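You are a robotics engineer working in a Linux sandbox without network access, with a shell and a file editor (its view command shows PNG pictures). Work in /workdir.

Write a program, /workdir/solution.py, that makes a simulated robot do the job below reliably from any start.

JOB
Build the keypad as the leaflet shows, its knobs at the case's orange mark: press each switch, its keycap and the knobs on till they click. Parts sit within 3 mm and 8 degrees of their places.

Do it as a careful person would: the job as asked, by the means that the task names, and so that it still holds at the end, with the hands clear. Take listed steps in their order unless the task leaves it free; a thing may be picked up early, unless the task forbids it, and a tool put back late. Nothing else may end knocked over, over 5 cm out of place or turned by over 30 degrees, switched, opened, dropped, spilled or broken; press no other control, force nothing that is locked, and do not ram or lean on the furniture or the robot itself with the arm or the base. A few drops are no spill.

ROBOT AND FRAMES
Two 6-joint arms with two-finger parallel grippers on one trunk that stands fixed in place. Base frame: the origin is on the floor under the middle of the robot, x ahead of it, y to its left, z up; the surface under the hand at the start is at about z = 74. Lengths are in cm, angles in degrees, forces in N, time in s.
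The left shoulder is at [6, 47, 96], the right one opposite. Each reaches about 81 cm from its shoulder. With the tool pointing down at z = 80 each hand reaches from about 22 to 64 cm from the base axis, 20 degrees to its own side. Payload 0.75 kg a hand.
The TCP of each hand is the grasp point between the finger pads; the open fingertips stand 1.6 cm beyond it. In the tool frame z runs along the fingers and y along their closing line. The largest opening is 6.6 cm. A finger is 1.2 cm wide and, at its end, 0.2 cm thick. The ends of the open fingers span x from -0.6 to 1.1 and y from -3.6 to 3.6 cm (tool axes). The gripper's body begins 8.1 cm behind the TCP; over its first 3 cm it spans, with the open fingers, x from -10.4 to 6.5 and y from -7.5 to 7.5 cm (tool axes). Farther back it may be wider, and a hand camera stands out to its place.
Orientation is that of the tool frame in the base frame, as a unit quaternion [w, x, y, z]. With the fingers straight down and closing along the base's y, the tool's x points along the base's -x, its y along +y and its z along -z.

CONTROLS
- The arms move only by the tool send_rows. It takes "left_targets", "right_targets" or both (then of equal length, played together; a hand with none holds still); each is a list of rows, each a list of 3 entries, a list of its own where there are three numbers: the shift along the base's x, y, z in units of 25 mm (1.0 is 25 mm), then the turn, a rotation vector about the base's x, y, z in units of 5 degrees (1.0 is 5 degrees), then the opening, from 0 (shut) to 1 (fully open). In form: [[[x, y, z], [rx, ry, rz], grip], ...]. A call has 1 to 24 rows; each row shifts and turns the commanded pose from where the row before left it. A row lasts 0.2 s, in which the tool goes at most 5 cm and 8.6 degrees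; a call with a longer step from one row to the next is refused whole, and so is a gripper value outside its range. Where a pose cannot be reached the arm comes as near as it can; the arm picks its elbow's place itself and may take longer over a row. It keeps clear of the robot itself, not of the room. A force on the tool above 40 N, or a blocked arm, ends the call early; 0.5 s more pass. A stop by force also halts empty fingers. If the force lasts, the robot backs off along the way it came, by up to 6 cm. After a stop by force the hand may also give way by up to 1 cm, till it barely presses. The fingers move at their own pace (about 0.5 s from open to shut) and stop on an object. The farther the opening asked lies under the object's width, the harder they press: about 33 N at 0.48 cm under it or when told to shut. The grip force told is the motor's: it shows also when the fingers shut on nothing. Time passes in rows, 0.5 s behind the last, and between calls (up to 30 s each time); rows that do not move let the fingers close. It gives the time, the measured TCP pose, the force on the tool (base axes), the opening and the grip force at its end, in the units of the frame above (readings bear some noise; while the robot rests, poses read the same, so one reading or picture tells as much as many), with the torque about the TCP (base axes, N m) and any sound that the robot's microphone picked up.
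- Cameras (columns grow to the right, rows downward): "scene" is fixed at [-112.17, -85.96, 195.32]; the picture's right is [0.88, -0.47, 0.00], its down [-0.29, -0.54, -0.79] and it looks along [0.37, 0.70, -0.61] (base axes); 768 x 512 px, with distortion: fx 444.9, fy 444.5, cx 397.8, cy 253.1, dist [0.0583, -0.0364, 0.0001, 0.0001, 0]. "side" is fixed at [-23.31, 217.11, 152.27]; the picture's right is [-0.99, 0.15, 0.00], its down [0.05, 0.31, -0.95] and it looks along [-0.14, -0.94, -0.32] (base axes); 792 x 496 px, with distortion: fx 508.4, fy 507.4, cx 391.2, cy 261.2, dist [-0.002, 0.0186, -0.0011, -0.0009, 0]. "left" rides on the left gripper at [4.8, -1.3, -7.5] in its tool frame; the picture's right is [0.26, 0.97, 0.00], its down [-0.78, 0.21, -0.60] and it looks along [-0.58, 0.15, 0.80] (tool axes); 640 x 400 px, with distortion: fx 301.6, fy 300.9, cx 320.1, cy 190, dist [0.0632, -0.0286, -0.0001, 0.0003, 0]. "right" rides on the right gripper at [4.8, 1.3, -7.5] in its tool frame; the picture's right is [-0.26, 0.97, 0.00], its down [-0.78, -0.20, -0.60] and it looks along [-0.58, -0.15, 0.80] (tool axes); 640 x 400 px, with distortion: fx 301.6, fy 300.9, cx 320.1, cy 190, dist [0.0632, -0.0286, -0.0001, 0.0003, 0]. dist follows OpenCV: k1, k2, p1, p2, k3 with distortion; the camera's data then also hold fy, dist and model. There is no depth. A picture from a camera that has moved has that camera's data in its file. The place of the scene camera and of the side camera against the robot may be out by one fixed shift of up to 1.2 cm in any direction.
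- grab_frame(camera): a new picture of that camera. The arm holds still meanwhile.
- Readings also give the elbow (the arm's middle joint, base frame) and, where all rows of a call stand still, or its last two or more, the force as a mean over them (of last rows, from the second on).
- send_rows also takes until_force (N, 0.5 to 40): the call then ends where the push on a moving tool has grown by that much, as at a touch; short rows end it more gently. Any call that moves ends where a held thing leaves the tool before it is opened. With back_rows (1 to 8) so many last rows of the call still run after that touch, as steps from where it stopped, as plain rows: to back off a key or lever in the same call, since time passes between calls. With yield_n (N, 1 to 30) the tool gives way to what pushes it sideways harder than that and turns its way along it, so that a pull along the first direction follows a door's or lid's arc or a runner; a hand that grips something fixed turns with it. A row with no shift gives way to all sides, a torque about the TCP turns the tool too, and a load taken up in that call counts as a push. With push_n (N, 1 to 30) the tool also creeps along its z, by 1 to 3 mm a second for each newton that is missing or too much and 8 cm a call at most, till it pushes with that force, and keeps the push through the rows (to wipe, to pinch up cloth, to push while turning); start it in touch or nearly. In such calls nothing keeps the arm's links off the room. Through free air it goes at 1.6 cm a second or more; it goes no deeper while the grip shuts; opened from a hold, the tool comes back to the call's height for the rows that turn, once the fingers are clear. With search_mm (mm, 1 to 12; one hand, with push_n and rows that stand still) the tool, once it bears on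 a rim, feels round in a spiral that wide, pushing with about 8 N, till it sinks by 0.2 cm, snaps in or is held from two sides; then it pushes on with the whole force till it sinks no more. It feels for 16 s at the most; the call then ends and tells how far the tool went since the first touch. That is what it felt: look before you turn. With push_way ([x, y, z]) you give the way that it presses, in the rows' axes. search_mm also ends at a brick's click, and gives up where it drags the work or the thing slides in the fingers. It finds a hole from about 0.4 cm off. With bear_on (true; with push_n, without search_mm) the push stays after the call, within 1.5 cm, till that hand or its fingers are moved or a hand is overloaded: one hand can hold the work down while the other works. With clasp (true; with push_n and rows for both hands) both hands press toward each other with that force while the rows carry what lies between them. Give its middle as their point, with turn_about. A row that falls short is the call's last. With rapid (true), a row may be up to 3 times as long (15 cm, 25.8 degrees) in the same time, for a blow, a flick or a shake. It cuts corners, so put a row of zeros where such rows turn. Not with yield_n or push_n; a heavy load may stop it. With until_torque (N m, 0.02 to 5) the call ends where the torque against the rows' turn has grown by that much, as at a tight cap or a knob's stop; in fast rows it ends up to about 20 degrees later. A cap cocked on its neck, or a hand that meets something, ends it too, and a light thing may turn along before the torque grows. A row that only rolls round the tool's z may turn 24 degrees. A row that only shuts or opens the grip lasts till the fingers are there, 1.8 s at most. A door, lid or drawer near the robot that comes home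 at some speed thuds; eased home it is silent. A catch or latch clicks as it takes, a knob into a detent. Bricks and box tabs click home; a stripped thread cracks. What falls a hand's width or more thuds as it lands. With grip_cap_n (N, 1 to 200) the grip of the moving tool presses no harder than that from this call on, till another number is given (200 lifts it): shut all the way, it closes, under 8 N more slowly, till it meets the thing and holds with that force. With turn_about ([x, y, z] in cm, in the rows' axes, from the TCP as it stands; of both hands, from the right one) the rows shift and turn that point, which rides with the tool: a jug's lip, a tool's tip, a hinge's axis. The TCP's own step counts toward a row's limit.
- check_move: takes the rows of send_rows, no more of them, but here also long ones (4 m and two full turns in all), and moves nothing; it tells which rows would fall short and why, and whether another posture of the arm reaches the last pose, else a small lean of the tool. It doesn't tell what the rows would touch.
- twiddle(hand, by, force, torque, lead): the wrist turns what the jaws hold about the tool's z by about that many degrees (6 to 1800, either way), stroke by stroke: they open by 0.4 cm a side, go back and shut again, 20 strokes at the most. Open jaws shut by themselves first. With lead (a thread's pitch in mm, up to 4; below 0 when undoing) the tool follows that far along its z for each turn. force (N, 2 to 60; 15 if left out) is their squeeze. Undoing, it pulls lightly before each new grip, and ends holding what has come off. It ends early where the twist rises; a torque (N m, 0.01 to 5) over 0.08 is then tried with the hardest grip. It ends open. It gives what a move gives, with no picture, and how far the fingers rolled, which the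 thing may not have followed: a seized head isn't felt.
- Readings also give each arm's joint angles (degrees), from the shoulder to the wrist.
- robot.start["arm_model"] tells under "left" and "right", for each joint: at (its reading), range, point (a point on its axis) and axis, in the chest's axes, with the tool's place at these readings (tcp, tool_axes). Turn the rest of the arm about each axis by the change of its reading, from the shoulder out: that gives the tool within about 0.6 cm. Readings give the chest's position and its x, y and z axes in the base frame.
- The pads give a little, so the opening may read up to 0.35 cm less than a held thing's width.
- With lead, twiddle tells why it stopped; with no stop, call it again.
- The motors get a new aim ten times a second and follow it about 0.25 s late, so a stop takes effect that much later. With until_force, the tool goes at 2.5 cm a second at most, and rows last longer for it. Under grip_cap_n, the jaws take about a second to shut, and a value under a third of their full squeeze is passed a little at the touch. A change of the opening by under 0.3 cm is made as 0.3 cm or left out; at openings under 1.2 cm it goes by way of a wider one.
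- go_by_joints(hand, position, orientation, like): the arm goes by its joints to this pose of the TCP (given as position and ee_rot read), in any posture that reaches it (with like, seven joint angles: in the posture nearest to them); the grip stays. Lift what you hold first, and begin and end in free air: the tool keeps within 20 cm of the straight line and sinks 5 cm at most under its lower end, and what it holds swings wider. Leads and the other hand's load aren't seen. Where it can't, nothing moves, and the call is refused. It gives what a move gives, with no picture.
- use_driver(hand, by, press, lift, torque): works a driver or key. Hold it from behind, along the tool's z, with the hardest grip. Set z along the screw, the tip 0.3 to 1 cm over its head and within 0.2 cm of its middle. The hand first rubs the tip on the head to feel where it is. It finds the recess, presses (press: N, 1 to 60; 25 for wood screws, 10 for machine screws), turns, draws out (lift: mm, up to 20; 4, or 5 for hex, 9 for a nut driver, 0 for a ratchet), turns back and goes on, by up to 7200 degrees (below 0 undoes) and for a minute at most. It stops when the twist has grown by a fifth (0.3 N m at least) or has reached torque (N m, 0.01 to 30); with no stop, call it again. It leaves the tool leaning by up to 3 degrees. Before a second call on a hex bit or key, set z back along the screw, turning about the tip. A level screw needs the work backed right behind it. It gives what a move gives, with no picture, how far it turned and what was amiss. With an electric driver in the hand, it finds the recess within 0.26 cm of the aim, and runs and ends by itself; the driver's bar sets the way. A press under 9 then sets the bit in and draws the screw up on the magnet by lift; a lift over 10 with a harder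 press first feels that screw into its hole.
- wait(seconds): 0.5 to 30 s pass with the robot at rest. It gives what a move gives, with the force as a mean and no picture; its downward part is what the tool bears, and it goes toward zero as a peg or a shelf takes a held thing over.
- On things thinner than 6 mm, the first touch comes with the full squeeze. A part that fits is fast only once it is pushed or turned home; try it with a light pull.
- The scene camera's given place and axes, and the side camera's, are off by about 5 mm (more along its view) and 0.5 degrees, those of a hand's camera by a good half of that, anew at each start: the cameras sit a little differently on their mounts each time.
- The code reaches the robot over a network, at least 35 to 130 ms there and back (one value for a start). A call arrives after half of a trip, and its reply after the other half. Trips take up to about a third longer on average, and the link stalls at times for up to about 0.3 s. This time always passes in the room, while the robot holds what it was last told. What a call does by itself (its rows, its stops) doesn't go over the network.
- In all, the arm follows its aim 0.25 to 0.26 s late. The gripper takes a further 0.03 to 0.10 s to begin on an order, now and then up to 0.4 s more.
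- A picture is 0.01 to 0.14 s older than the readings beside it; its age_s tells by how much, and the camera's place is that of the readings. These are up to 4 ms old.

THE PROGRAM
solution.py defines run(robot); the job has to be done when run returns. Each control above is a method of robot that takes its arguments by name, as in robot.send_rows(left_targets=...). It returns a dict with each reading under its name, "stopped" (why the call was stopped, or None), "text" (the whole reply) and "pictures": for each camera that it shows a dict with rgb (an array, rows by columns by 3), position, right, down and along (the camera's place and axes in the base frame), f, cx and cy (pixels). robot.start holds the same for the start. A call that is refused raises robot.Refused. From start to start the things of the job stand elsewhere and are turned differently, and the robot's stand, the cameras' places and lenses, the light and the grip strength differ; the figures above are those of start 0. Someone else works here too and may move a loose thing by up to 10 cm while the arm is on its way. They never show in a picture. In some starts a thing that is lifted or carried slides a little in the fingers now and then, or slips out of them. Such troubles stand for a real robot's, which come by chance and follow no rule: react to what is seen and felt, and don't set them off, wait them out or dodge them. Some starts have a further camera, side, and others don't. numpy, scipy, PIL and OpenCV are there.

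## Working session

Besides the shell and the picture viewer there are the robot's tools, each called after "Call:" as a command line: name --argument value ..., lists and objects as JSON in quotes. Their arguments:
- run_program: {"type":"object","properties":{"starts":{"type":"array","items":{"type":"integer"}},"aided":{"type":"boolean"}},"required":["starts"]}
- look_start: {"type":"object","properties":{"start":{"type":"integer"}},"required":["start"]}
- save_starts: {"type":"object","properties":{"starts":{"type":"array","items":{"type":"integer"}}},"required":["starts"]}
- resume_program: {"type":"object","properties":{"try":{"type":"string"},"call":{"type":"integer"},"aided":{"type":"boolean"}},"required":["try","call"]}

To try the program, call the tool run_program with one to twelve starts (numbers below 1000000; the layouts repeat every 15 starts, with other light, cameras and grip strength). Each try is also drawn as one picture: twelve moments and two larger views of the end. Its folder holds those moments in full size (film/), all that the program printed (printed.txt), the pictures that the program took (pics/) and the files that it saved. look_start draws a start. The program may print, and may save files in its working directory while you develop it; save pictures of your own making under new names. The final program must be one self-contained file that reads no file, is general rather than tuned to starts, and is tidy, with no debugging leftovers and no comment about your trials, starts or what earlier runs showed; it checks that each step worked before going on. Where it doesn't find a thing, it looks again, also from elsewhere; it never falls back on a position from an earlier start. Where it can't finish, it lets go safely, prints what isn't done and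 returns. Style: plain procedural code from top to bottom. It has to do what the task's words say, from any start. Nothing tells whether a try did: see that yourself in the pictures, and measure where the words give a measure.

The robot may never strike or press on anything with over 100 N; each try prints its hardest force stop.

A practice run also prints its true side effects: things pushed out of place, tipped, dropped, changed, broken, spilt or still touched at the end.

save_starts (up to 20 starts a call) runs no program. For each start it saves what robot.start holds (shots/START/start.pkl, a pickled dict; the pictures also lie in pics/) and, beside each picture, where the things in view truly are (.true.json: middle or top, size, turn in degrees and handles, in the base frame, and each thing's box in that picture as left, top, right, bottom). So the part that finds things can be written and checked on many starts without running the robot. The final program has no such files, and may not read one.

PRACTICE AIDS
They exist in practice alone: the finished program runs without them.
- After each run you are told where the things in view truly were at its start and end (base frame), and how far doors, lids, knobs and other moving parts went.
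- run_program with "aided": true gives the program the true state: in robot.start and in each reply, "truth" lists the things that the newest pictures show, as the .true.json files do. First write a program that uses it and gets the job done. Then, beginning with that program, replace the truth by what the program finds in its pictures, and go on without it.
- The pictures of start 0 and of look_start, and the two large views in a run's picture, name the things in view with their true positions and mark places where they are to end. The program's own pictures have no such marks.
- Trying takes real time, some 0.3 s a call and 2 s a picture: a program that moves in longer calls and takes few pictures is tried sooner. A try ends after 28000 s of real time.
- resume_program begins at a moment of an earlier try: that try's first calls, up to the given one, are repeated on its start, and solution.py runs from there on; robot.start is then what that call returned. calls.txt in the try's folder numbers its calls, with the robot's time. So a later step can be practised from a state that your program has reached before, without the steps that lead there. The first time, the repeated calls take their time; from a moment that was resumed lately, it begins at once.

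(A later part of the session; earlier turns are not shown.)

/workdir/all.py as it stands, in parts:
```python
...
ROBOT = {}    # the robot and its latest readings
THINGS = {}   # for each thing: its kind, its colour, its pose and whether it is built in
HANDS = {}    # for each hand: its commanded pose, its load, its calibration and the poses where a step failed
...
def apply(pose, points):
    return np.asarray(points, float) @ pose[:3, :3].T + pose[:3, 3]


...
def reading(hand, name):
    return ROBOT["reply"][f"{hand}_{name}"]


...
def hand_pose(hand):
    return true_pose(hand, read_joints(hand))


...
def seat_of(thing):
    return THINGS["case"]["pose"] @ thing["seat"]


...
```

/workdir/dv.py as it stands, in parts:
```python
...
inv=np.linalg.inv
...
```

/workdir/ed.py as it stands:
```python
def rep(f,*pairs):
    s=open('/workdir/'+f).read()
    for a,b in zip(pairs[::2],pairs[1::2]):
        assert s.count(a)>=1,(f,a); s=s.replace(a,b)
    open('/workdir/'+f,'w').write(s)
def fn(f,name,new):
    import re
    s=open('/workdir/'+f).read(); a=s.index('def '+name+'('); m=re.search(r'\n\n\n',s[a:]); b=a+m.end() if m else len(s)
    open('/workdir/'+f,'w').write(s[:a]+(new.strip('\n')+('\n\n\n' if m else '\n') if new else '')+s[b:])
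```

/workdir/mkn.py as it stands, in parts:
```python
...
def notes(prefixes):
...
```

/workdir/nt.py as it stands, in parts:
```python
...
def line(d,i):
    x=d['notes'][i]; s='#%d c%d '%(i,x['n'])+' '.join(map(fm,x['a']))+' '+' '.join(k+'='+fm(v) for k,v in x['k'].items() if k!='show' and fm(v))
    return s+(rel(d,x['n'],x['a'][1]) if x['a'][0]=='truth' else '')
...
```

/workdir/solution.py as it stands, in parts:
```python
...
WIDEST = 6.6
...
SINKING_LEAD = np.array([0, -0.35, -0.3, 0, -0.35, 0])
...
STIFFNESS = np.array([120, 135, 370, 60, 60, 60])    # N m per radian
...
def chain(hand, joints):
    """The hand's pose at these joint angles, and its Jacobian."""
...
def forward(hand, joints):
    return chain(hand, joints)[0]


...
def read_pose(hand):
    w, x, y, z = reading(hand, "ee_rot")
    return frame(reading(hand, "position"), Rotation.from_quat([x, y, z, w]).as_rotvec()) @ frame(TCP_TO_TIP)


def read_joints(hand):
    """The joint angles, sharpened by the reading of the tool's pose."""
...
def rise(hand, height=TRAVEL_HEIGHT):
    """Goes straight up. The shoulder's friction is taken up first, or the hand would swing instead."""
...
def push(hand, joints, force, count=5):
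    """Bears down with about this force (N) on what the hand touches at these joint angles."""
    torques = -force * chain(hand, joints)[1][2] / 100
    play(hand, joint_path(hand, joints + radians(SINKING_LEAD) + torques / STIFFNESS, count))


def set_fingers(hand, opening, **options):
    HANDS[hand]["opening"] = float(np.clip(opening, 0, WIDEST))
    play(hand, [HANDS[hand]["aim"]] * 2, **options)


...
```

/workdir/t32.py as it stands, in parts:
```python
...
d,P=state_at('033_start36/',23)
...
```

Call:
run_program --starts '[175,176,177,178,179,180,181,182,183,184,185,186]'

```text
start 175: the program ran to its end; ended at 1252 s after 803 calls; force stops 0; side effects: none; picture: runs/057_start175/film.png
truly, at the start (base frame, cm): keypad case middle [46.3, 3.5, 75.1], turned 147.0 degrees; keypad board middle [52.1, 31.5, 76.7], turned -104.0 degrees; switch plate middle [59.9, 29.7, 76.0], turned -104.0 degrees; red key switch middle [62.5, -23.9, 75.6], turned -89.0 degrees; yellow key switch middle [62.2, -13.1, 75.6], turned -89.0 degrees; green key switch middle [62.5, -27.5, 75.6], turned -89.0 degrees; blue key switch middle [62.3, -16.7, 75.6], turned -89.0 degrees; purple key switch middle [62.4, -20.3, 75.6], turned -89.0 degrees; red keycap middle [56.6, -14.4, 74.5], turned -65.0 degrees; yellow keycap middle [49.5, -18.8, 74.5], turned -26.0 degrees; green keycap middle [47.2, -12.8, 74.5], turned -138.0 degrees; blue keycap middle [45.5, -31.8, 74.5], turned 161.0 degrees; purple keycap middle [51.1, -24.9, 74.5], turned 70.0 degrees; brass knob middle [56.9, -8.3, 74.8], turned -128.0 degrees; brass knob middle [44.9, -22.1, 74.8], turned 122.0 degrees; switch holder middle [62.4, -20.3, 74.4], turned -89.0 degrees
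truly, at the end (base frame, cm): keypad case middle [34.1, -1.8, 75.1], turned 137.0 degrees; keypad board middle [34.1, -1.8, 76.4], turned 137.0 degrees; switch plate middle [34.1, -1.8, 75.9], turned 137.0 degrees; red key switch middle [39.5, -6.9, 76.4], turned 47.0 degrees; yellow key switch middle [37.9, -5.3, 76.4], turned 46.0 degrees; green key switch middle [36.3, -3.8, 76.4], turned 46.0 degrees; blue key switch middle [34.7, -2.3, 76.4], turned 47.0 degrees; purple key switch middle [33.1, -0.8, 76.4], turned 46.0 degrees; red keycap middle [39.5, -6.9, 77.5], turned 46.0 degrees; yellow keycap middle [37.9, -5.3, 77.5], turned 46.0 degrees; green keycap middle [36.3, -3.8, 77.5], turned -134.0 degrees; blue keycap middle [34.7, -2.3, 77.5], turned 136.0 degrees; purple keycap middle [33.1, -0.8, 77.5], turned 136.0 degrees; brass knob middle [30.9, 1.3, 77.2], turned -21.0 degrees; brass knob middle [28.7, 3.3, 77.2], turned 79.0 degrees; lithium cell middle [53.8, 62.3, 77.6], turned -90.0 degrees
The keypad is built.
{} 415

start 176: the program ran to its end; ended at 1348 s after 835 calls; force stops 0; side effects: none; picture: runs/057_start176/film.png
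truly, at the start (base frame, cm): keypad case middle [52.7, 14.5, 75.1], turned 165.0 degrees; keypad board middle [40.2, 35.2, 76.7], turned -96.0 degrees; switch plate middle [48.2, 34.3, 76.0], turned -96.0 degrees; red key switch middle [60.2, -22.4, 75.6], turned -86.0 degrees; yellow key switch middle [59.6, -11.6, 75.6], turned -86.0 degrees; green key switch middle [60.5, -26.0, 75.6], turned -86.0 degrees; blue key switch middle [59.8, -15.2, 75.6], turned -86.0 degrees; purple key switch middle [60.0, -18.8, 75.6], turned -86.0 degrees; red keycap middle [37.5, -6.9, 74.5], turned -173.0 degrees; yellow keycap middle [46.9, -19.7, 74.5], turned 107.0 degrees; green keycap middle [55.1, 5.8, 74.5], turned 128.0 degrees; blue keycap middle [61.9, -31.8, 74.5], turned 113.0 degrees; purple keycap middle [51.9, -5.2, 74.5], turned 107.0 degrees; brass knob middle [40.2, 1.7, 74.8], turned -9.0 degrees; brass knob middle [41.2, -14.3, 74.8], turned -11.0 degrees; plate rest middle [44.2, 34.7, 74.9], turned -96.0 degrees
truly, at the end (base frame, cm): keypad case middle [29.5, 3.9, 75.1], turned -100.0 degrees; keypad board middle [29.5, 3.8, 76.4], turned -100.0 degrees; switch plate middle [29.5, 3.8, 75.9], turned -100.0 degrees; purple key switch middle [29.3, 2.4, 76.4], turned -10.0 degrees; red keycap middle [30.8, 11.1, 77.5], turned -11.0 degrees; yellow keycap middle [30.4, 8.9, 77.5], turned 79.0 degrees; green keycap middle [30.1, 6.8, 77.5], turned -101.0 degrees; blue keycap middle [29.7, 4.6, 77.5], turned 169.0 degrees; purple keycap middle [29.3, 2.4, 77.5], turned 170.0 degrees; brass knob middle [28.3, -3.5, 77.2], turned -20.0 degrees; brass knob middle [28.8, -0.5, 77.2], turned -21.0 degrees; plate rest middle [44.2, 34.7, 74.9], turned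 -96.0 degrees; gold thumb nut middle [46.0, 70.0, 74.6], turned -90.0 degrees; lithium cell middle [53.8, 67.3, 77.6], turned -90.0 degrees; lithium cell middle [59.2, 67.3, 77.6], turned -90.0 degrees; lithium cell middle [53.8, 72.5, 77.6], turned -90.0 degrees
The keypad is built.
{} 445

start 177: the program ran to its end; ended at 1263 s after 800 calls; force stops 0; side effects: none; picture: runs/057_start177/film.png
truly, at the start (base frame, cm): keypad case middle [43.1, -1.0, 75.1], turned -7.0 degrees; keypad board middle [51.1, 21.1, 76.7], turned -100.0 degrees; switch plate middle [59.0, 19.8, 76.0], turned -100.0 degrees; red key switch middle [62.5, -24.2, 75.6], turned -97.0 degrees; yellow key switch middle [63.9, -13.5, 75.6], turned -97.0 degrees; green key switch middle [62.1, -27.8, 75.6], turned -97.0 degrees; blue key switch middle [63.4, -17.0, 75.6], turned -97.0 degrees; purple key switch middle [63.0, -20.6, 75.6], turned -97.0 degrees; red keycap middle [44.8, -25.1, 74.5], turned 114.0 degrees; yellow keycap middle [55.5, -21.1, 74.5], turned 42.0 degrees; green keycap middle [57.1, -8.1, 74.5], turned -134.0 degrees; blue keycap middle [56.3, -28.2, 74.5], turned 96.0 degrees; purple keycap middle [54.6, -14.2, 74.5], turned 3.0 degrees; brass knob middle [46.5, -18.7, 74.8], turned -127.0 degrees; brass knob middle [39.3, -22.6, 74.8], turned 84.0 degrees; switch holder middle [63.0, -20.6, 74.4], turned -97.0 degrees
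truly, at the end (base frame, cm): keypad case middle [34.7, -4.2, 75.1], turned -42.0 degrees; keypad board middle [34.7, -4.2, 76.4], turned -42.0 degrees; switch plate middle [34.7, -4.2, 75.9], turned -42.0 degrees; red key switch middle [29.2, 0.8, 76.4], turned 49.0 degrees; yellow key switch middle [30.8, -0.7, 76.4], turned 47.0 degrees; green key switch middle [32.5, -2.1, 76.4], turned 48.0 degrees; blue key switch middle [34.1, -3.6, 76.4], turned 48.0 degrees; purple key switch middle [35.7, -5.1, 76.4], turned -132.0 degrees; red keycap middle [29.2, 0.8, 77.5], turned 48.0 degrees; yellow keycap middle [30.8, -0.7, 77.5], turned -42.0 degrees; green keycap middle [32.5, -2.1, 77.5], turned 138.0 degrees; blue keycap middle [34.1, -3.6, 77.5], turned -132.0 degrees; purple keycap middle [35.7, -5.1, 77.5], turned -42.0 degrees; brass knob middle [37.9, -7.1, 77.2], turned 11.0 degrees; brass knob middle [40.2, -9.2, 77.2], turned -140.0 degrees; gold thumb nut middle [46.0, 60.0, 74.6], turned -90.0 degrees
The keypad is built.
{} 416

start 178: the program ran to its end; ended at 1675 s after 1041 calls; force stops 0; side effects: none; picture: runs/057_start178/film.png
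truly, at the start (base frame, cm): keypad case middle [48.1, 13.2, 75.1], turned -157.0 degrees; keypad board middle [52.1, 35.1, 76.7], turned -83.0 degrees; switch plate middle [60.1, 36.0, 76.0], turned -83.0 degrees; red key switch middle [63.7, -23.3, 75.6], turned -80.0 degrees; green key switch middle [64.4, -26.8, 75.6], turned -80.0 degrees; red keycap middle [46.5, -14.9, 74.5], turned -161.0 degrees; yellow keycap middle [51.8, -22.6, 74.5], turned 94.0 degrees; green keycap middle [57.1, 1.1, 74.5], turned 81.0 degrees; blue keycap middle [37.4, -26.7, 74.5], turned 109.0 degrees; purple keycap middle [56.5, -21.1, 74.5], turned -105.0 degrees; brass knob middle [40.1, -3.2, 74.8], turned 64.0 degrees; brass knob middle [36.1, -16.6, 74.8], turned 66.0 degrees; switch holder middle [63.1, -19.8, 74.4], turned -80.0 degrees
truly, at the end (base frame, cm): keypad case middle [29.7, -1.8, 75.1], turned -86.0 degrees; keypad board middle [29.7, -1.8, 76.4], turned -86.0 degrees; switch plate middle [29.7, -1.8, 75.9], turned -86.0 degrees; green key switch middle [29.5, 1.2, 76.4], turned 5.0 degrees; blue key switch middle [29.6, -1.0, 76.4], turned 5.0 degrees; purple key switch middle [29.8, -3.2, 76.4], turned 4.0 degrees; red keycap middle [29.2, 5.6, 77.5], turned -176.0 degrees; yellow keycap middle [29.3, 3.4, 77.5], turned -176.0 degrees; green keycap middle [29.5, 1.2, 77.5], turned 94.0 degrees; blue keycap middle [29.6, -1.0, 77.5], turned 4.0 degrees; purple keycap middle [29.8, -3.2, 77.5], turned -176.0 degrees; brass knob middle [30.2, -9.2, 77.2], turned -112.0 degrees; brass knob middle [30.0, -6.2, 77.2], turned 69.0 degrees; plate rest middle [56.1, 35.6, 74.9], turned -83.0 degrees; gold thumb nut middle [46.0, 70.0, 74.6], turned -90.0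 degrees; lithium cell middle [53.8, 67.3, 77.6], turned -90.0 degrees
A step failed: the yellow switch doesn't go in
A step failed: the purple switch doesn't sit in its place
The keypad is built.
{"the yellow switch doesn't go in": 1, "the purple switch doesn't sit in its pla": 1} 460

start 179: the program ran to its end; ended at 1317 s after 830 calls; force stops 0; side effects: none; picture: runs/057_start179/film.png
truly, at the start (base frame, cm): keypad case middle [50.3, 6.9, 75.1], turned -4.0 degrees; keypad board middle [49.5, 37.1, 76.7], turned -101.0 degrees; switch plate middle [57.4, 35.6, 76.0], turned -101.0 degrees; red key switch middle [58.7, -23.5, 75.6], turned -80.0 degrees; yellow key switch middle [56.9, -12.8, 75.6], turned -80.0 degrees; green key switch middle [59.3, -27.0, 75.6], turned -80.0 degrees; blue key switch middle [57.5, -16.4, 75.6], turned -80.0 degrees; purple key switch middle [58.1, -19.9, 75.6], turned -80.0 degrees; red keycap middle [43.3, -2.7, 74.5], turned -167.0 degrees; yellow keycap middle [43.8, -24.5, 74.5], turned 1.0 degrees; green keycap middle [52.7, -3.9, 74.5], turned 38.0 degrees; blue keycap middle [62.2, -35.4, 74.5], turned 27.0 degrees; purple keycap middle [50.2, -18.8, 74.5], turned 77.0 degrees; brass knob middle [49.5, -13.9, 74.8], turned 172.0 degrees; brass knob middle [40.9, -9.1, 74.8], turned 175.0 degrees; switch holder middle [58.1, -19.9, 74.4], turned -80.0 degrees
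truly, at the end (base frame, cm): keypad case middle [30.7, 0.5, 75.1], turned 91.0 degrees; keypad board middle [30.7, 0.6, 76.4], turned 91.0 degrees; switch plate middle [30.7, 0.6, 75.9], turned 91.0 degrees; red key switch middle [30.9, -6.8, 76.4], turned -179.0 degrees; yellow key switch middle [30.8, -4.6, 76.4], turned -179.0 degrees; green key switch middle [30.8, -2.4, 76.4], turned -179.0 degrees; blue key switch middle [30.7, -0.2, 76.4], turned 1.0 degrees; purple key switch middle [30.6, 2.0, 76.4], turned 1.0 degrees; red keycap middle [30.9, -6.8, 77.5], turned 92.0 degrees; yellow keycap middle [30.8, -4.6, 77.5], turned 91.0 degrees; green keycap middle [30.8, -2.4, 77.5], turned 91.0 degrees; blue keycap middle [30.7, -0.2, 77.5], turned 92.0 degrees; purple keycap middle [30.6, 2.0, 77.5], turned 92.0 degrees; brass knob middle [30.6, 5.0, 77.2], turned -98.0 degrees; brass knob middle [30.5, 8.0, 77.2], turned -95.0 degrees; plate rest middle [53.4, 36.4, 74.9], turned -101.0 degrees
The keypad is built.
{} 419

start 180: the program ran to its end; ended at 1296 s after 809 calls; force stops 0; side effects: none; picture: runs/057_start180/film.png
truly, at the start (base frame, cm): keypad case middle [50.3, 6.7, 75.1], turned -123.0 degrees; keypad board middle [42.5, 31.4, 76.7], turned -112.0 degrees; switch plate middle [50.0, 28.4, 76.0], turned -112.0 degrees; red key switch middle [60.4, -20.0, 75.6], turned -95.0 degrees; green key switch middle [60.1, -23.6, 75.6], turned -95.0 degrees; purple key switch middle [60.7, -16.4, 75.6], turned -95.0 degrees; red keycap middle [47.4, -10.3, 74.5], turned 129.0 degrees; yellow keycap middle [51.5, -11.9, 74.5], turned 167.0 degrees; green keycap middle [53.9, -6.9, 74.5], turned -24.0 degrees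; blue keycap middle [54.3, -23.0, 74.5], turned 54.0 degrees; purple keycap middle [45.8, -17.0, 74.5], turned -3.0 degrees; brass knob middle [34.6, -15.3, 74.8], turned -86.0 degrees; brass knob middle [36.2, -21.8, 74.8], turned -85.0 degrees; switch holder middle [60.7, -16.4, 74.4], turned -95.0 degrees; plate rest middle [46.2, 29.9, 74.9], turned -112.0 degrees
truly, at the end (base frame, cm): keypad case middle [33.5, -1.5, 75.1], turned -45.0 degrees; keypad board middle [33.5, -1.5, 76.4], turned -45.0 degrees; switch plate middle [33.5, -1.5, 75.9], turned -45.0 degrees; brass knob middle [36.6, -4.6, 77.2], turned 139.0 degrees; plate rest middle [46.2, 29.8, 74.9], turned -112.0 degrees; gold thumb nut middle [46.0, 70.0, 74.6], turned -90.0 degrees; lithium cell middle [53.8, 67.3, 77.6], turned -90.0 degrees; lithium cell middle [59.2, 67.3, 77.6], turned -90.0 degrees; lithium cell middle [53.8, 72.5, 77.6], turned -90.0 degrees; cell block middle [56.5, 72.5, 74.8], turned -90.0 degrees; lithium cell middle [59.2, 72.5, 77.6], turned -90.0 degrees; lithium cell middle [53.8, 77.7, 77.6], turned -90.0 degrees; switch holder middle [60.6, -16.3, 74.4], turned -96.0 degrees
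A step failed: the fingers missed the yellow switch
The keypad is built.
{'the fingers missed the yellow switch': 1} 442

start 181: the program ran to its end; ended at 1392 s after 879 calls; force stops 0; side effects: none; picture: runs/057_start181/film.png
truly, at the start (base frame, cm): keypad case middle [55.5, 2.9, 75.1], turned -140.0 degrees; keypad board middle [56.4, 24.7, 76.7], turned -84.0 degrees; switch plate middle [64.3, 25.5, 76.0], turned -84.0 degrees; red key switch middle [57.1, -30.3, 75.6], turned -102.0 degrees; yellow key switch middle [59.3, -19.7, 75.6], turned -102.0 degrees; green key switch middle [56.4, -33.8, 75.6], turned -102.0 degrees; blue key switch middle [58.6, -23.2, 75.6], turned -102.0 degrees; purple key switch middle [57.9, -26.8, 75.6], turned -102.0 degrees; red keycap middle [57.8, -12.5, 74.5], turned 160.0 degrees; yellow keycap middle [45.5, -19.6, 74.5], turned -68.0 degrees; green keycap middle [52.5, -10.1, 74.5], turned -111.0 degrees; blue keycap middle [36.3, -33.1, 74.5], turned 96.0 degrees; purple keycap middle [42.7, -25.4, 74.5], turned -96.0 degrees; brass knob middle [30.7, -15.4, 74.8], turned -44.0 degrees; brass knob middle [47.1, -26.3, 74.8], turned 28.0 degrees; plate rest middle [60.4, 25.1, 74.9], turned -84.0 degrees
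truly, at the end (base frame, cm): keypad case middle [35.0, -6.6, 75.1], turned -45.0 degrees; keypad board middle [35.0, -6.6, 76.4], turned -45.0 degrees; switch plate middle [35.0, -6.6, 75.9], turned -45.0 degrees; red key switch middle [29.8, -1.4, 76.4], turned 45.0 degrees; yellow key switch middle [31.4, -2.9, 76.4], turned 44.0 degrees; green key switch middle [32.9, -4.5, 76.4], turned 45.0 degrees; blue key switch middle [34.5, -6.1, 76.4], turned 45.0 degrees; purple key switch middle [36.0, -7.6, 76.4], turned -135.0 degrees; red keycap middle [29.8, -1.4, 77.5], turned -46.0 degrees; yellow keycap middle [31.4, -2.9, 77.5], turned -135.0 degrees; green keycap middle [32.9, -4.5, 77.5], turned 135.0 degrees; blue keycap middle [34.5, -6.1, 77.5], turned 45.0 degrees; purple keycap middle [36.0, -7.6, 77.5], turned -136.0 degrees; brass knob middle [38.1, -9.8, 77.2], turned -178.0 degrees; brass knob middle [40.2, -11.9, 77.2], turned -17.0 degrees; gold thumb nut middle [46.0, 65.0, 74.6], turned -90.0 degrees
A step failed: the fingers missed the red cap
A step failed: the red cap isn't where it was
The keypad is built.
{'the fingers missed the red cap': 1, "the red cap isn't where it was": 1} 410

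start 182: the program ran to its end; ended at 1449 s after 926 calls; force stops 0; side effects: none; picture: runs/057_start182/film.png
truly, at the start (base frame, cm): keypad case middle [45.5, 9.4, 75.1], turned 164.0 degrees; keypad board middle [39.2, 29.9, 76.7], turned -117.0 degrees; switch plate middle [46.3, 26.3, 76.0], turned -117.0 degrees; red key switch middle [62.4, -20.8, 75.6], turned -83.0 degrees; yellow key switch middle [61.2, -10.1, 75.6], turned -83.0 degrees; green key switch middle [62.8, -24.4, 75.6], turned -83.0 degrees; blue key switch middle [61.6, -13.7, 75.6], turned -83.0 degrees; purple key switch middle [62.0, -17.3, 75.6], turned -83.0 degrees; red keycap middle [46.4, -10.8, 74.5], turned 117.0 degrees; yellow keycap middle [40.6, -14.3, 74.5], turned 93.0 degrees; green keycap middle [55.0, -1.7, 74.5], turned 137.0 degrees; blue keycap middle [53.4, -34.9, 74.5], turned 6.0 degrees; purple keycap middle [52.7, -18.2, 74.5], turned -65.0 degrees; brass knob middle [47.4, -5.9, 74.8], turned -122.0 degrees; brass knob middle [29.5, -14.1, 74.8], turned 138.0 degrees; plate rest middle [42.8, 28.1, 74.9], turned -117.0 degrees
truly, at the end (base frame, cm): keypad case middle [32.2, 0.9, 75.1], turned 134.0 degrees; keypad board middle [32.2, 1.0, 76.4], turned 134.0 degrees; switch plate middle [32.2, 1.0, 75.9], turned 134.0 degrees; red key switch middle [37.4, -4.4, 76.4], turned 43.0 degrees; yellow key switch middle [35.8, -2.8, 76.4], turned 44.0 degrees; green key switch middle [34.3, -1.2, 76.4], turned 44.0 degrees; blue key switch middle [32.8, 0.4, 76.4], turned -45.0 degrees; purple key switch middle [31.3, 2.0, 76.4], turned 44.0 degrees; red keycap middle [37.4, -4.4, 77.5], turned 134.0 degrees; yellow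 keycap middle [35.8, -2.8, 77.5], turned 44.0 degrees; green keycap middle [34.3, -1.2, 77.5], turned -46.0 degrees; blue keycap middle [32.8, 0.4, 77.5], turned 44.0 degrees; purple keycap middle [31.3, 2.0, 77.5], turned -46.0 degrees; brass knob middle [27.1, 6.3, 77.2], turned -2.0 degrees; brass knob middle [29.2, 4.1, 77.2], turned 93.0 degrees; plate rest middle [42.8, 28.1, 74.9], turned -117.0 degrees
A step failed: the blue switch doesn't sit in its place
The keypad is built.
{"the blue switch doesn't sit in its place": 1} 453

start 183: the program ran to its end; ended at 1422 s after 885 calls; force stops 0; side effects: none; picture: runs/057_start183/film.png
truly, at the start (base frame, cm): keypad case middle [50.0, 12.3, 75.1], turned -28.0 degrees; keypad board middle [36.4, 30.2, 76.7], turned -56.0 degrees; switch plate middle [43.0, 34.8, 76.0], turned -56.0 degrees; red key switch middle [60.2, -20.8, 75.6], turned -93.0 degrees; yellow key switch middle [60.7, -10.0, 75.6], turned -93.0 degrees; green key switch middle [60.0, -24.4, 75.6], turned -93.0 degrees; blue key switch middle [60.5, -13.6, 75.6], turned -93.0 degrees; purple key switch middle [60.4, -17.2, 75.6], turned -93.0 degrees; red keycap middle [47.4, -9.7, 74.5], turned 98.0 degrees; yellow keycap middle [44.8, -21.3, 74.5], turned 103.0 degrees; green keycap middle [58.2, 0.3, 74.5], turned 110.0 degrees; blue keycap middle [47.1, -16.8, 74.5], turned -82.0 degrees; purple keycap middle [39.8, -19.3, 74.5], turned -73.0 degrees; brass knob middle [47.2, -4.1, 74.8], turned -9.0 degrees; brass knob middle [38.9, -4.3, 74.8], turned -19.0 degrees; switch holder middle [60.4, -17.2, 74.4], turned -93.0 degrees
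truly, at the end (base frame, cm): keypad case middle [30.6, -3.5, 75.1], turned 68.0 degrees; keypad board middle [30.6, -3.5, 76.4], turned 68.0 degrees; switch plate middle [30.6, -3.5, 75.9], turned 68.0 degrees; blue key switch middle [30.3, -4.2, 76.4], turned 158.0 degrees; purple key switch middle [31.1, -2.2, 76.4], turned 158.0 degrees; red keycap middle [27.8, -10.4, 77.5], turned -22.0 degrees; yellow keycap middle [28.6, -8.3, 77.5], turned 158.0 degrees; green keycap middle [29.4, -6.3, 77.5], turned -22.0 degrees; brass knob middle [33.4, 3.3, 77.2], turned 29.0 degrees; brass knob middle [32.2, 0.6, 77.2], turned 139.0 degrees; plate rest middle [39.7, 32.5, 74.9], turned -56.0 degrees; gold thumb nut middle [46.0, 70.0, 74.6], turned -90.0 degrees; lithium cell middle [53.8, 67.3, 77.6], turned -90.0 degrees; lithium cell middle [59.2, 67.3, 77.6], turned -90.0 degrees; lithium cell middle [53.8, 72.5, 77.6], turned -90.0 degrees; cell block middle [56.5, 72.5, 74.8], turned -90.0 degrees
A step failed: the green cap isn't where it was
The keypad is built.
{"the green cap isn't where it was": 1} 424

start 184: the program ran to its end; ended at 1306 s after 813 calls; force stops 0; side effects: none; picture: runs/057_start184/film.png
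truly, at the start (base frame, cm): keypad case middle [53.2, 1.1, 75.1], turned -19.0 degrees; keypad board middle [48.3, 23.0, 76.7], turned -123.0 degrees; switch plate middle [55.0, 18.7, 76.0], turned -123.0 degrees; red key switch middle [59.7, -30.2, 75.6], turned -117.0 degrees; yellow key switch middle [64.5, -20.6, 75.6], turned -117.0 degrees; green key switch middle [58.1, -33.4, 75.6], turned -117.0 degrees; blue key switch middle [62.9, -23.8, 75.6], turned -117.0 degrees; purple key switch middle [61.3, -27.0, 75.6], turned -117.0 degrees; red keycap middle [48.5, -16.0, 74.5], turned -86.0 degrees; yellow keycap middle [35.3, -28.2, 74.5], turned 108.0 degrees; green keycap middle [48.0, -9.1, 74.5], turned 176.0 degrees; blue keycap middle [41.8, -38.0, 74.5], turned -159.0 degrees; purple keycap middle [43.2, -31.1, 74.5], turned -116.0 degrees; brass knob middle [48.4, -22.3, 74.8], turned -108.0 degrees; brass knob middle [41.7, -26.6, 74.8], turned -143.0 degrees; plate rest middle [51.6, 20.8, 74.9], turned -123.0 degrees
truly, at the end (base frame, cm): keypad case middle [35.1, 1.2, 75.1], turned -31.0 degrees; keypad board middle [35.2, 1.2, 76.4], turned -31.0 degrees; switch plate middle [35.2, 1.2, 75.9], turned -31.0 degrees; red key switch middle [28.8, 5.0, 76.4], turned 59.0 degrees; yellow key switch middle [30.7, 3.9, 76.4], turned -30.0 degrees; green key switch middle [32.6, 2.7, 76.4], turned 59.0 degrees; blue key switch middle [34.5, 1.6, 76.4], turned -31.0 degrees; purple key switch middle [36.4, 0.5, 76.4], turned 149.0 degrees; red keycap middle [28.8, 5.0, 77.5], turned 60.0 degrees; yellow keycap middle [30.7, 3.9, 77.5], turned 60.0 degrees; green keycap middle [32.6, 2.7, 77.5], turned -121.0 degrees; blue keycap middle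 [34.5, 1.6, 77.5], turned 150.0 degrees; purple keycap middle [36.4, 0.5, 77.5], turned 149.0 degrees; brass knob middle [39.0, -1.1, 77.2], turned -48.0 degrees; brass knob middle [41.5, -2.6, 77.2], turned 5.0 degrees; gold thumb nut middle [46.0, 60.0, 74.6], turned -90.0 degrees
The keypad is built.
{} 438

start 185: the program ran to its end; ended at 1788 s after 1091 calls; force stops 0; side effects: none; picture: runs/057_start185/film.png
truly, at the start (base frame, cm): keypad case middle [52.5, 3.6, 75.1], turned -15.0 degrees; keypad board middle [50.5, 28.1, 76.7], turned -72.0 degrees; switch plate middle [58.1, 30.5, 76.0], turned -72.0 degrees; red key switch middle [60.0, -24.8, 75.6], turned -102.0 degrees; yellow key switch middle [62.2, -14.2, 75.6], turned -102.0 degrees; green key switch middle [59.2, -28.3, 75.6], turned -102.0 degrees; blue key switch middle [61.4, -17.8, 75.6], turned -102.0 degrees; purple key switch middle [60.7, -21.3, 75.6], turned -102.0 degrees; red keycap middle [44.2, -6.0, 74.5], turned 4.0 degrees; yellow keycap middle [43.1, -21.8, 74.5], turned -59.0 degrees; green keycap middle [61.0, -5.8, 74.5], turned -68.0 degrees; blue keycap middle [49.5, -29.5, 74.5], turned -40.0 degrees; purple keycap middle [51.9, -21.3, 74.5], turned 123.0 degrees; brass knob middle [53.7, -15.4, 74.8], turned -92.0 degrees; brass knob middle [39.8, -15.7, 74.8], turned 132.0 degrees; switch holder middle [60.7, -21.3, 74.4], turned -102.0 degrees
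truly, at the end (base frame, cm): keypad case middle [31.5, -0.2, 75.1], turned -64.0 degrees; keypad board middle [31.5, -0.2, 76.4], turned -64.0 degrees; switch plate middle [31.5, -0.2, 75.9], turned -64.0 degrees; red key switch middle [28.2, 6.5, 76.4], turned 27.0 degrees; yellow key switch middle [29.2, 4.5, 76.4], turned 26.0 degrees; green key switch middle [30.2, 2.5, 76.4], turned 26.0 degrees; blue key switch middle [31.2, 0.5, 76.4], turned -154.0 degrees; purple key switch middle [32.1, -1.4, 76.4], turned 26.0 degrees; red keycap middle [28.2, 6.5, 77.5], turned 117.0 degrees; yellow keycap middle [29.2, 4.5, 77.5], turned -153.0 degrees; green keycap middle [30.2, 2.5, 77.5], turned 116.0 degrees; blue keycap middle [31.2, 0.5, 77.5], turned -154.0 degrees; purple keycap middle [32.1, -1.4, 77.5], turned -63.0 degrees; brass knob middle [33.5, -4.1, 77.2], turned -157.0 degrees; brass knob middle [34.8, -6.8, 77.2], turned 67.0 degrees; gold thumb nut middle [46.0, 65.0, 74.6], turned -90.0 degrees
A step failed: the case isn't where it was
A step failed: the blue switch doesn't sit in its place
The keypad is built.
{"the case isn't where it was": 1, "the blue switch doesn't sit in its place": 1} 419

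start 186: the program ran to its end; ended at 1485 s after 880 calls; force stops 0; side effects: none; picture: runs/057_start186/film.png
truly, at the start (base frame, cm): keypad case middle [46.5, 6.2, 75.1], turned -163.0 degrees; keypad board middle [56.0, 30.6, 76.7], turned -78.0 degrees; switch plate middle [63.8, 32.3, 76.0], turned -78.0 degrees; red key switch middle [64.5, -17.9, 75.6], turned -81.0 degrees; yellow key switch middle [62.9, -7.2, 75.6], turned -81.0 degrees; green key switch middle [65.1, -21.5, 75.6], turned -81.0 degrees; blue key switch middle [63.4, -10.8, 75.6], turned -81.0 degrees; purple key switch middle [64.0, -14.4, 75.6], turned -81.0 degrees; red keycap middle [37.6, -2.6, 74.5], turned -147.0 degrees; yellow keycap middle [58.4, -22.3, 74.5], turned -105.0 degrees; green keycap middle [42.8, -5.6, 74.5], turned 73.0 degrees; blue keycap middle [47.4, -34.5, 74.5], turned -75.0 degrees; purple keycap middle [46.9, -11.0, 74.5], turned 8.0 degrees; brass knob middle [29.9, -2.7, 74.8], turned -69.0 degrees; brass knob middle [55.9, -6.7, 74.8], turned -114.0 degrees; plate rest middle [59.9, 31.4, 74.9], turned -78.0 degrees
truly, at the end (base frame, cm): keypad case middle [28.9, 12.0, 75.1], turned 102.0 degrees; keypad board middle [28.9, 12.0, 76.4], turned 102.0 degrees; switch plate middle [28.9, 12.0, 75.9], turned 102.0 degrees; purple key switch middle [28.6, 13.4, 76.4], turned 13.0 degrees; red keycap middle [30.5, 4.8, 77.5], turned -78.0 degrees; yellow keycap middle [30.1, 6.9, 77.5], turned 12.0 degrees; green keycap middle [29.6, 9.1, 77.5], turned -168.0 degrees; blue keycap middle [29.1, 11.2, 77.5], turned 102.0 degrees; purple keycap middle [28.6, 13.4, 77.5], turned 12.0 degrees; brass knob middle [27.4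, 19.3, 77.2], turned 124.0 degrees; brass knob middle [28.0, 16.3, 77.2], turned 96.0 degrees; gold thumb nut middle [46.0, 70.0, 74.6], turned -90.0 degrees; lithium cell middle [53.8, 67.3, 77.6], turned -90.0 degrees; plate rest middle [59.9, 31.4, 74.9], turned -78.0 degrees; lithium cell middle [59.2, 67.3, 77.6], turned -90.0 degrees; lithium cell middle [53.8, 72.5, 77.6], turned -90.0 degrees
The keypad is built.
{} 448
```

```bash
cd /workdir && cat > t78.py <<'E'
import sys,mkn,re
from nt import line
for name,d in mkn.notes(sys.argv[1:]):
    N=d['notes']; print(name,'regrips',[(x['k']['low'].round(2).item(),x['a'][2]) for x in N if x['a'][0]=='tips' and 'switch' in x['a'][1] and (x['a'][2] or x['k']['low']<.35)])
    for i,x in enumerate(N):
        if x['a'][0]=='TROUBLE' and 'switch' in x['a'][1]:
            j=i
            while N[j]['a'][0] not in('plan','aside'): j-=1
            for k in range(j,i+1):
                if N[k]['a'][0] not in('square',): print('   ',re.sub(r'(red|yellow|green|blue|purple) switch','',line(d,k))[:130])
E
python t78.py 057
```

```text
057_start175 regrips []
057_start176 regrips []
057_start177 regrips []
057_start178 regrips []
    #75 c289 plan  2.65 right 
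    #76 c296 fit  True n=82 sup=0.99 moved=[-0.09 0.02 0.00] yaw=0.93 tilt=0.00
    #77 c301 descend right 0 miss=[0.08 0.05 0.00]
    #78 c302 tips  0 low=0.44
    #79 c303 grip  width=1.45 lean=-24.00
    #80 c305 held  n=59 sup=0.81 d=[-0.06 -0.01 0.02 5.09 -0.24 -0.10] tilt=5.26
    #81 c311 held  n=55 sup=0.85 d=[0.00 -0.00 -0.00 6.80 -0.65 -0.04] tilt=7.44
    #82 c311 fit case True n=426 sup=0.96 moved=[-0.09 -0.14 0.00] yaw=-0.01 tilt=0.10
    #83 c316 descend right 0 miss=[-0.06 0.04 -0.12]
    #84 c318 sunk 2 at=[-0.13 0.17 0.36] f=[-5.80 -11.00 11.20]
    #85 c322 held  n=55 sup=0.93 d=[-0.00 0.00 -0.00 3.33 -0.43 -0.21] tilt=3.51
    #86 c322 fit case True n=342 sup=0.96 moved=[-0.01 0.04 -0.02] yaw=-0.12 tilt=0.15
    #87 c327 descend right 0 miss=[-0.03 0.02 -0.08]
    #88 c328 sunk 1 at=[-0.10 0.06 0.46] f=[-8.50 -13.40 9.40]
    #89 c332 held  n=55 sup=0.93 d=[-0.00 0.00 -0.00 0.75 -0.25 -0.17] tilt=1.26
    #90 c332 fit case True n=327 sup=0.96 moved=[-0.01 -0.04 -0.00] yaw=0.03 tilt=0.18
    #91 c337 descend right 0 miss=[0.02 0.05 0.02]
    #92 c338 sunk 1 at=[-0.01 -0.03 0.46] f=[-7.50 -12.00 10.00]
    #93 c342 held  n=55 sup=0.91 d=[0.00 -0.00 0.00 0.30 -0.19 -0.14] tilt=0.81
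    #94 c342 fit case True n=316 sup=0.97 moved=[0.01 -0.01 -0.01] yaw=0.01 tilt=0.12
    #95 c347 descend right 0 miss=[-0.02 0.01 0.02]
    #96 c348 sunk 1 at=[-0.07 0.06 0.46] f=[-7.60 -14.60 8.60]
    #97 c348 TROUBLE the  doesn't go in 
    #164 c566 plan  1.47 right 
    #165 c572 fit  True n=82 sup=1.00 moved=[-0.35 -0.12 0.00] yaw=0.72 tilt=0.00
    #166 c577 descend right 0 miss=[0.07 0.03 -0.01]
    #167 c578 tips  0 low=0.60
    #168 c579 grip  width=1.45 lean=-18.00
    #169 c581 held  n=56 sup=0.89 d=[-0.08 -0.00 0.03 -2.46 -0.62 0.01] tilt=2.47
    #170 c586 held  n=52 sup=0.69 d=[-0.02 0.00 -0.02 1.19 0.91 0.10] tilt=1.72
    #171 c586 fit case True n=387 sup=0.95 moved=[-0.10 -0.01 0.11] yaw=-0.05 tilt=0.34
    #172 c591 descend right 0 miss=[-0.08 -0.18 -0.09]
    #173 c597 descend right 1 miss=[0.13 0.17 0.13]
    #174 c603 descend right 2 miss=[0.01 0.06 0.00]
    #175 c604 sunk 1 at=[0.14 -0.05 0.27] f=[-10.30 -21.90 8.40]
    #176 c611 fit case True n=654 sup=0.92 moved=[0.05 0.07 -0.12] yaw=0.04 tilt=0.19
    #177 c611 home  n=82 sup=0.85 d=[-0.06 -0.00 0.01 0.02 -0.02 -2.47] far=0.10
    #178 c616 fit case True n=608 sup=0.90 moved=[-0.00 0.03 -0.05] yaw=0.01 tilt=0.11
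    #179 c621 descend right 0 miss=[-0.02 -0.03 -0.04]
    #180 c629 pressed  [] f=[-3.40 -5.80 31.30] at=[-0.10 0.07 0.14]
    #181 c635 fit case True n=607 sup=0.88 moved=[-0.00 -0.00 -0.03] yaw=0.10 tilt=0.12
    #182 c635 home  n=89 sup=0.87 d=[-0.13 0.00 -0.01 0.01 0.00 -0.65] far=0.13
    #184 c649 examined  0.83 3 at=[30.01 -3.27 75.88] tilt=20.00 yaw=97.00 lift=-0.74
    #185 c649 TROUBLE the  doesn't sit in its place 
057_start179 regrips [(0.24, 0), (0.52, 0.12)]
057_start180 regrips []
    #73 c279 plan  8.61 right 
    #74 c285 fit  True n=82 sup=0.98 moved=[-0.10 -0.22 -0.00] yaw=-2.48 tilt=0.00
    #75 c290 descend right 0 miss=[0.24 0.14 0.21]
    #76 c296 descend right 1 miss=[-0.11 -0.10 -0.07]
    #77 c302 descend right 2 miss=[-0.05 -0.03 -0.19]
    #78 c303 tips  0 low=0.82
    #79 c304 grip  width=0.54 lean=-33.00
    #80 c308 TROUBLE the fingers missed the  
057_start181 regrips []
057_start182 regrips []
    #114 c401 plan  2.32 right 
    #115 c407 fit  True n=82 sup=1.00 moved=[-0.09 -0.18 0.00] yaw=-1.75 tilt=0.00
    #116 c412 descend right 0 miss=[0.05 0.07 0.16]
    #117 c413 tips  0 low=0.35
    #118 c414 grip  width=1.43 lean=-24.00
    #119 c416 held  n=52 sup=0.98 d=[-0.05 -0.00 0.03 -8.32 -0.21 -0.03] tilt=8.22
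    #120 c422 held  n=53 sup=0.96 d=[-0.00 -0.01 -0.01 -1.01 1.49 -0.07] tilt=2.43
    #121 c422 fit case True n=334 sup=0.96 moved=[-0.02 -0.00 -0.07] yaw=0.10 tilt=0.21
    #122 c427 descend right 0 miss=[-0.07 -0.02 -0.05]
    #123 c429 sunk 2 at=[0.07 -0.33 0.46] f=[4.00 3.90 12.70]
    #124 c433 held  n=53 sup=1.00 d=[-0.01 -0.00 -0.01 -0.27 0.59 0.01] tilt=1.22
    #125 c433 fit case True n=332 sup=0.96 moved=[-0.00 -0.03 -0.01] yaw=0.13 tilt=0.29
    #126 c438 descend right 0 miss=[0.03 0.11 0.09]
    #127 c444 descend right 1 miss=[-0.11 -0.04 0.07]
    #128 c445 sunk 1 at=[0.02 -0.18 0.46] f=[4.80 3.00 9.10]
    #129 c449 held  n=53 sup=1.00 d=[-0.00 -0.00 -0.01 0.20 0.19 0.05] tilt=0.52
    #130 c449 fit case True n=329 sup=0.95 moved=[0.02 0.01 0.04] yaw=-0.14 tilt=0.22
    #131 c454 descend right 0 miss=[-0.03 0.07 -0.05]
    #132 c455 sunk 1 at=[-0.05 0.03 0.38] f=[-0.70 -2.70 8.50]
    #133 c462 fit case True n=576 sup=0.88 moved=[0.72 0.70 -0.03] yaw=4.10 tilt=0.23
    #134 c462 home  n=82 sup=0.71 d=[0.07 0.16 0.00 -0.01 0.03 -6.52] far=0.29
    #136 c476 examined  0.72 3 at=[32.72 0.46 76.11] tilt=20.00 yaw=42.67 lift=-0.97
    #137 c476 TROUBLE the  doesn't sit in its place 
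057_start183 regrips []
057_start184 regrips [(0.24, 0), (0.74, 0.12), (0.27, 0), (0.6, 0.12)]
057_start185 regrips [(0.25, 0), (0.77, 0.12), (0.3, 0), (0.87, 0.12), (0.31, 0), (0.25, 0.12), (0.48, 0.24)]
    #149 c510 plan  1.86 right 
    #150 c516 fit  True n=82 sup=1.00 moved=[-0.02 -0.23 0.00] yaw=-2.86 tilt=0.00
    #151 c521 descend right 0 miss=[0.06 -0.08 -0.09]
    #152 c522 tips  0 low=0.44
    #153 c523 grip  width=1.46 lean=-21.00
    #154 c525 held  n=60 sup=0.97 d=[-0.03 0.01 0.02 3.39 -0.45 -0.22] tilt=3.20
    #155 c531 held  n=61 sup=0.98 d=[0.01 0.01 -0.01 0.43 -0.26 -0.21] tilt=0.87
    #156 c531 fit case True n=360 sup=0.93 moved=[-0.01 -0.00 -0.01] yaw=-0.26 tilt=0.12
    #157 c536 descend right 0 miss=[0.02 0.01 0.05]
    #158 c537 sunk 1 at=[-0.03 -0.03 0.32] f=[-3.90 -7.00 9.60]
    #159 c544 fit case True n=537 sup=0.90 moved=[0.68 0.59 0.00] yaw=-0.18 tilt=0.15
    #160 c544 home  n=82 sup=0.85 d=[0.01 -0.14 0.01 -0.00 0.00 0.30] far=0.14
    #161 c549 fit case True n=462 sup=0.87 moved=[0.00 -0.03 0.04] yaw=-0.02 tilt=0.13
    #162 c554 descend right 0 miss=[0.02 -0.04 -0.09]
    #163 c562 pressed  [] f=[-10.60 -17.20 26.80] at=[-0.07 0.15 0.08]
    #164 c568 fit case True n=458 sup=0.93 moved=[-0.01 0.03 0.00] yaw=-0.05 tilt=0.18
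    #165 c568 home  n=89 sup=0.90 d=[0.05 0.02 0.01 0.02 0.02 3.96] far=0.13
    #167 c582 examined  0.81 3 at=[31.63 -0.28 75.98] tilt=20.00 yaw=25.33 lift=-0.84
    #168 c582 TROUBLE the  doesn't sit in its place 
057_start186 regrips [(0.29, 0), (0.5, 0.12)]
```

```bash
cd /workdir && cat > t79.py <<'E'
from off import *
import copy,mkn
R=[]
for run,d in mkn.notes(sys.argv[1:]):
    N=d['notes']; L=d['log']
    for i,n in enumerate(N[:-3]):
        if n['a'][0]!='sunk' or N[i+2]['a'][0]!='home' or 'switch' not in N[i+2]['a'][1]: continue
        H,T=copy.deepcopy(n['state']); HANDS.update(H); THINGS.update(T)
        h=[h for h in H if H[h]['held']][0]; th=H[h]['held']; g=H[h]['grip']; S=seat_of(th)
        S2=N[i+2]['state'][1]['case']['pose']@th['seat']; mv=(inv(S)@S2)[:2,3]; P=[];F=[]
        for e in L[n['n']-1:n['n']+2]: ROBOT['reply']=e['r']; P.append((inv(S)@hand_pose(h)@inv(g))[:3,3]); F.append(reading(h,'ft_force')[2])
        ROBOT['reply']=L[n['n']-1]['r']; hp=inv(S)@hand_pose(h); tip=apply(hp,[[x,y,0] for x in(-.5,.5) for y in(-.8,.8)])[:,2].min()
        R.append((abs(mv[1]),run[4:],i,h[0],mv,P[0],P[1]-P[0],P[2]-P[1],np.array(F),round(tip,2),round(degrees(np.arcsin(hp[2,1]))),round(N[i+2]['k']['sup'],2)))
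R.sort(key=lambda r:-r[0]); print(len(R),np.percentile([r[0] for r in R],[50,75,90]))
for r in R[:12]+R[20::12]: print(*r[1:])
print(np.percentile([r[9] for r in R],[0,10,25,50,75,90,100]))
E
python t79.py 051 052 057
```

```text
141 [0.02 0.05 0.07]
start124 141 r [0.03 1.08] [-0.02  0.03  0.07] [0.   0.01 0.04] [0.   0.03 0.1 ] [10.7  3.4  3.9] 0.61 -5 1.0
start182 132 r [ 0.07 -1.07] [0.07 0.03 0.38] [0.02 0.02 0.04] [0.12 0.12 0.11] [8.5 2.9 1.6] 0.58 -9 0.71
start180 110 r [-0.09  1.07] [ 0.04 -0.05  0.26] [-0.03  0.01  0.  ] [-0.05 -0.03  0.23] [10.2  2.8  3. ] 0.59 -10 0.97
start185 158 r [-0.24  0.87] [-0.03 -0.03  0.32] [-0.    0.02  0.  ] [-0.24 -0.32  0.08] [9.6 1.4 4.1] 0.67 -3 0.85
start134 83 r [ 0.01 -0.83] [-0.01  0.21  0.35] [ 0.04  0.03 -0.07] [0.2  0.34 0.01] [8.5 1.2 2.3] 0.46 -6 0.74
start133 78 r [-0.06  0.76] [-0.17 -0.09  0.34] [-0.01  0.01  0.  ] [-0.17 -0.57  0.02] [11.   4.3  1.2] 0.53 -6 0.88
start131 278 l [0.21 0.71] [ 0.04 -0.06  0.17] [ 0.01 -0.   -0.02] [ 0.27 -0.41  0.17] [9.7 4.8 4.1] 0.58 -9 1.0
start132 102 r [-0.02  0.52] [0.01 0.13 0.34] [0.   0.   0.02] [0.07 0.09 0.06] [14.3  3.8  1.7] 0.69 -3 1.0
start182 104 r [ 0.   -0.32] [-0.01 -0.05  0.12] [ 0.02 -0.02  0.01] [0.1  0.12 0.04] [8.3 0.4 2.2] 0.62 -2 1.0
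start175 63 r [-0.02 -0.18] [-0.01 -0.03  0.08] [ 0.03 -0.03  0.01] [0.06 0.01 0.08] [9.3 1.8 2.1] 0.42 -4 1.0
start179 63 r [-0.01 -0.1 ] [ 0.02 -0.04  0.18] [ 0.01 -0.01 -0.01] [0.06 0.05 0.02] [9.  3.9 1.5] 0.55 1 0.99
start183 141 r [0.01 0.08] [0.04 0.01 0.24] [-0.01 -0.    0.02] [ 0.02 -0.43  0.05] [11.6  3.4  2.8] 0.59 -2 0.98
start122 270 r [0.03 0.06] [ 0.06 -0.    0.07] [ 0.01 -0.04  0.01] [-0.08 -0.15  0.06] [ 8.8  4.2 -0.2] 0.55 -3 1.0
start186 151 r [0.05 0.05] [0.01 0.03 0.17] [ 0.08 -0.05  0.06] [-0.01 -0.3   0.02] [9.6 1.7 0.8] 0.64 2 0.99
start176 66 r [-0.02  0.04] [-0.06  0.05  0.12] [-0.01 -0.01 -0.  ] [ 0.01 -0.2   0.05] [9.3 3.  0.4] 0.62 -1 1.0
start129 200 r [-0.02 -0.03] [-0.03 -0.09  0.07] [-0.03 -0.03  0.03] [ 0.04 -0.04  0.03] [10.5  0.5  1.5] 0.64 1 1.0
start134 303 r [0.   0.03] [ 0.02 -0.05  0.32] [ 0.03  0.03 -0.01] [ 0.03 -0.02  0.03] [9.  0.6 0.3] 0.95 -4 1.0
start176 124 r [-0.02 -0.02] [-0.07  0.06  0.07] [-0.01 -0.   -0.01] [-0.19 -0.55  0.22] [9.2 4.8 3.2] 0.61 -10 1.0
start179 84 r [-0.    0.01] [ 0.03 -0.02  0.38] [-0.02  0.07 -0.07] [ 0.02 -0.01  0.01] [10.3  0.8 -0.2] 0.87 -3 0.96
start128 104 r [-0.01 -0.01] [-0.03  0.04  0.23] [-0.07  0.02 -0.01] [-0.07  0.1   0.01] [8.3 1.4 0.8] 0.93 0 0.99
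start177 128 r [ 0.03 -0.01] [-0.01 -0.01  0.1 ] [-0.    0.01  0.01] [ 0.05  0.08 -0.02] [8.9 2.3 1.2] 0.88 1 1.0
start122 217 r [ 0.05 -0.  ] [ 0.07 -0.01  0.11] [0.01 0.   0.01] [-0.05 -0.01  0.01] [10.3  1.9  0.2] 0.72 -2 1.0
start185 139 r [0.02 0.  ] [-0.04  0.07  0.08] [-0.02  0.01  0.03] [-0.04  0.04  0.02] [14.1  2.5  1.7] 0.59 0 1.0
[0.42 0.53 0.58 0.63 0.7  0.86 1.11]
```

```bash
cd /workdir && python - <<'E'
from ed import *
fn('p6.py','let_go','''
def let_go(hand, room=1.4):
    """The fingers open wide only once the arm has taken its weight off them, or they would drag the case along."""
    HANDS[hand].update(held=None, load=[])
    joints, width = read_joints(hand), reading(hand, "gripper_width")
    for force, gap in ((-3, 0.5), (-9, room)):
        push(hand, joints, force, 3)
        set_fingers(hand, width + gap)
    rise(hand)
    set_fingers(hand, WIDEST)
''')
E
cat > /tmp/look.py <<'E'

def note(*a,**k): pass
_receive=receive
def receive(r):
    _receive(r); print(read_pose('right')[:3,3].round(2),r['right_ft_force'],r['right_gripper_width'])
def run(robot):
    ROBOT.update(robot=robot,sounds=[]); h='right'; receive(robot.start)
    HANDS[h]=dict(opening=0,offsets=np.zeros(6),shift=np.zeros(3),base=np.zeros(3))
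    j=read_joints(h); HANDS[h]['aim']=forward(h,j+radians(SINKING_LEAD)-4.5*chain(h,j)[1][2]/100/STIFFNESS)
    let_go(h,2.5); robot.grab_frame(camera=h)
E
cat p?.py /tmp/look.py > solution.py
```

```text
(no output)
```

Call:
resume_program --try "055_start169" --call 323

```text
start 169: the program ran to its end; ended at 550 s after 7 calls; force stops 0; side effects: none; picture: runs/058_start169/film.png
truly, at the start (base frame, cm): keypad case middle [53.2, 1.1, 75.1], turned -19.0 degrees; keypad board middle [48.3, 23.0, 76.7], turned -123.0 degrees; switch plate middle [55.0, 18.7, 76.0], turned -123.0 degrees; red key switch middle [59.7, -30.2, 75.6], turned -117.0 degrees; green key switch middle [58.1, -33.4, 75.6], turned -117.0 degrees; red keycap middle [48.5, -16.0, 74.5], turned -86.0 degrees; green keycap middle [48.0, -9.1, 74.5], turned 176.0 degrees; blue keycap middle [41.8, -38.0, 74.5], turned -159.0 degrees; purple keycap middle [43.2, -31.1, 74.5], turned -116.0 degrees; brass knob middle [48.4, -22.3, 74.8], turned -108.0 degrees; brass knob middle [41.7, -26.6, 74.8], turned -143.0 degrees; plate rest middle [51.6, 20.8, 74.9], turned -123.0 degrees; switch holder middle [61.3, -27.0, 74.4], turned -117.0 degrees
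truly, at the end (base frame, cm): keypad case middle [35.3, 1.7, 75.1], turned -35.0 degrees; keypad board middle [35.4, 1.7, 76.4], turned -35.0 degrees; switch plate middle [35.3, 1.8, 75.9], turned -35.0 degrees; red key switch middle [29.4, 5.9, 76.8], turned -29.0 degrees; yellow key switch middle [64.5, -20.6, 75.6], turned -118.0 degrees; red keycap middle [48.5, -16.0, 74.5], turned -86.0 degrees; green keycap middle [48.0, -9.1, 74.5], turned 176.0 degrees; blue keycap middle [41.8, -38.0, 74.5], turned -159.0 degrees; purple keycap middle [43.2, -31.1, 74.5], turned -116.0 degrees; brass knob middle [48.4, -22.3, 74.8], turned -108.0 degrees; brass knob middle [41.7, -26.6, 74.8], turned -143.0 degrees; gold thumb nut middle [46.0, 60.0, 74.6], turned -90.0 degrees; plate rest middle [51.6, 20.8, 74.9], turned -123.0 degrees; lithium cell middle [53.8, 57.3, 77.6], turned -90.0 degrees; lithium cell middle [53.8, 62.5, 77.6], turned -90.0 degrees; lithium cell middle [59.2, 57.3, 77.6], turned -90.0 degrees
[28.3   5.06 76.45] [-0.1, -0.6, 9.7] 1.45
[28.3   5.06 76.48] [-12.0, -25.2, -0.8] 1.45
[28.36  5.17 76.66] [-9.2, -17.0, -0.1] 1.92
[28.42  5.3  76.71] [13.2, 25.3, -4.0] 1.87
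[28.43  5.32 76.76] [-0.4, -2.6, -5.0] 3.98
[28.58  5.72 84.02] [-3.1, -6.1, -7.2] 3.98
[28.65  5.79 84.49] [-6.2, -11.7, -6.3] 6.56
```

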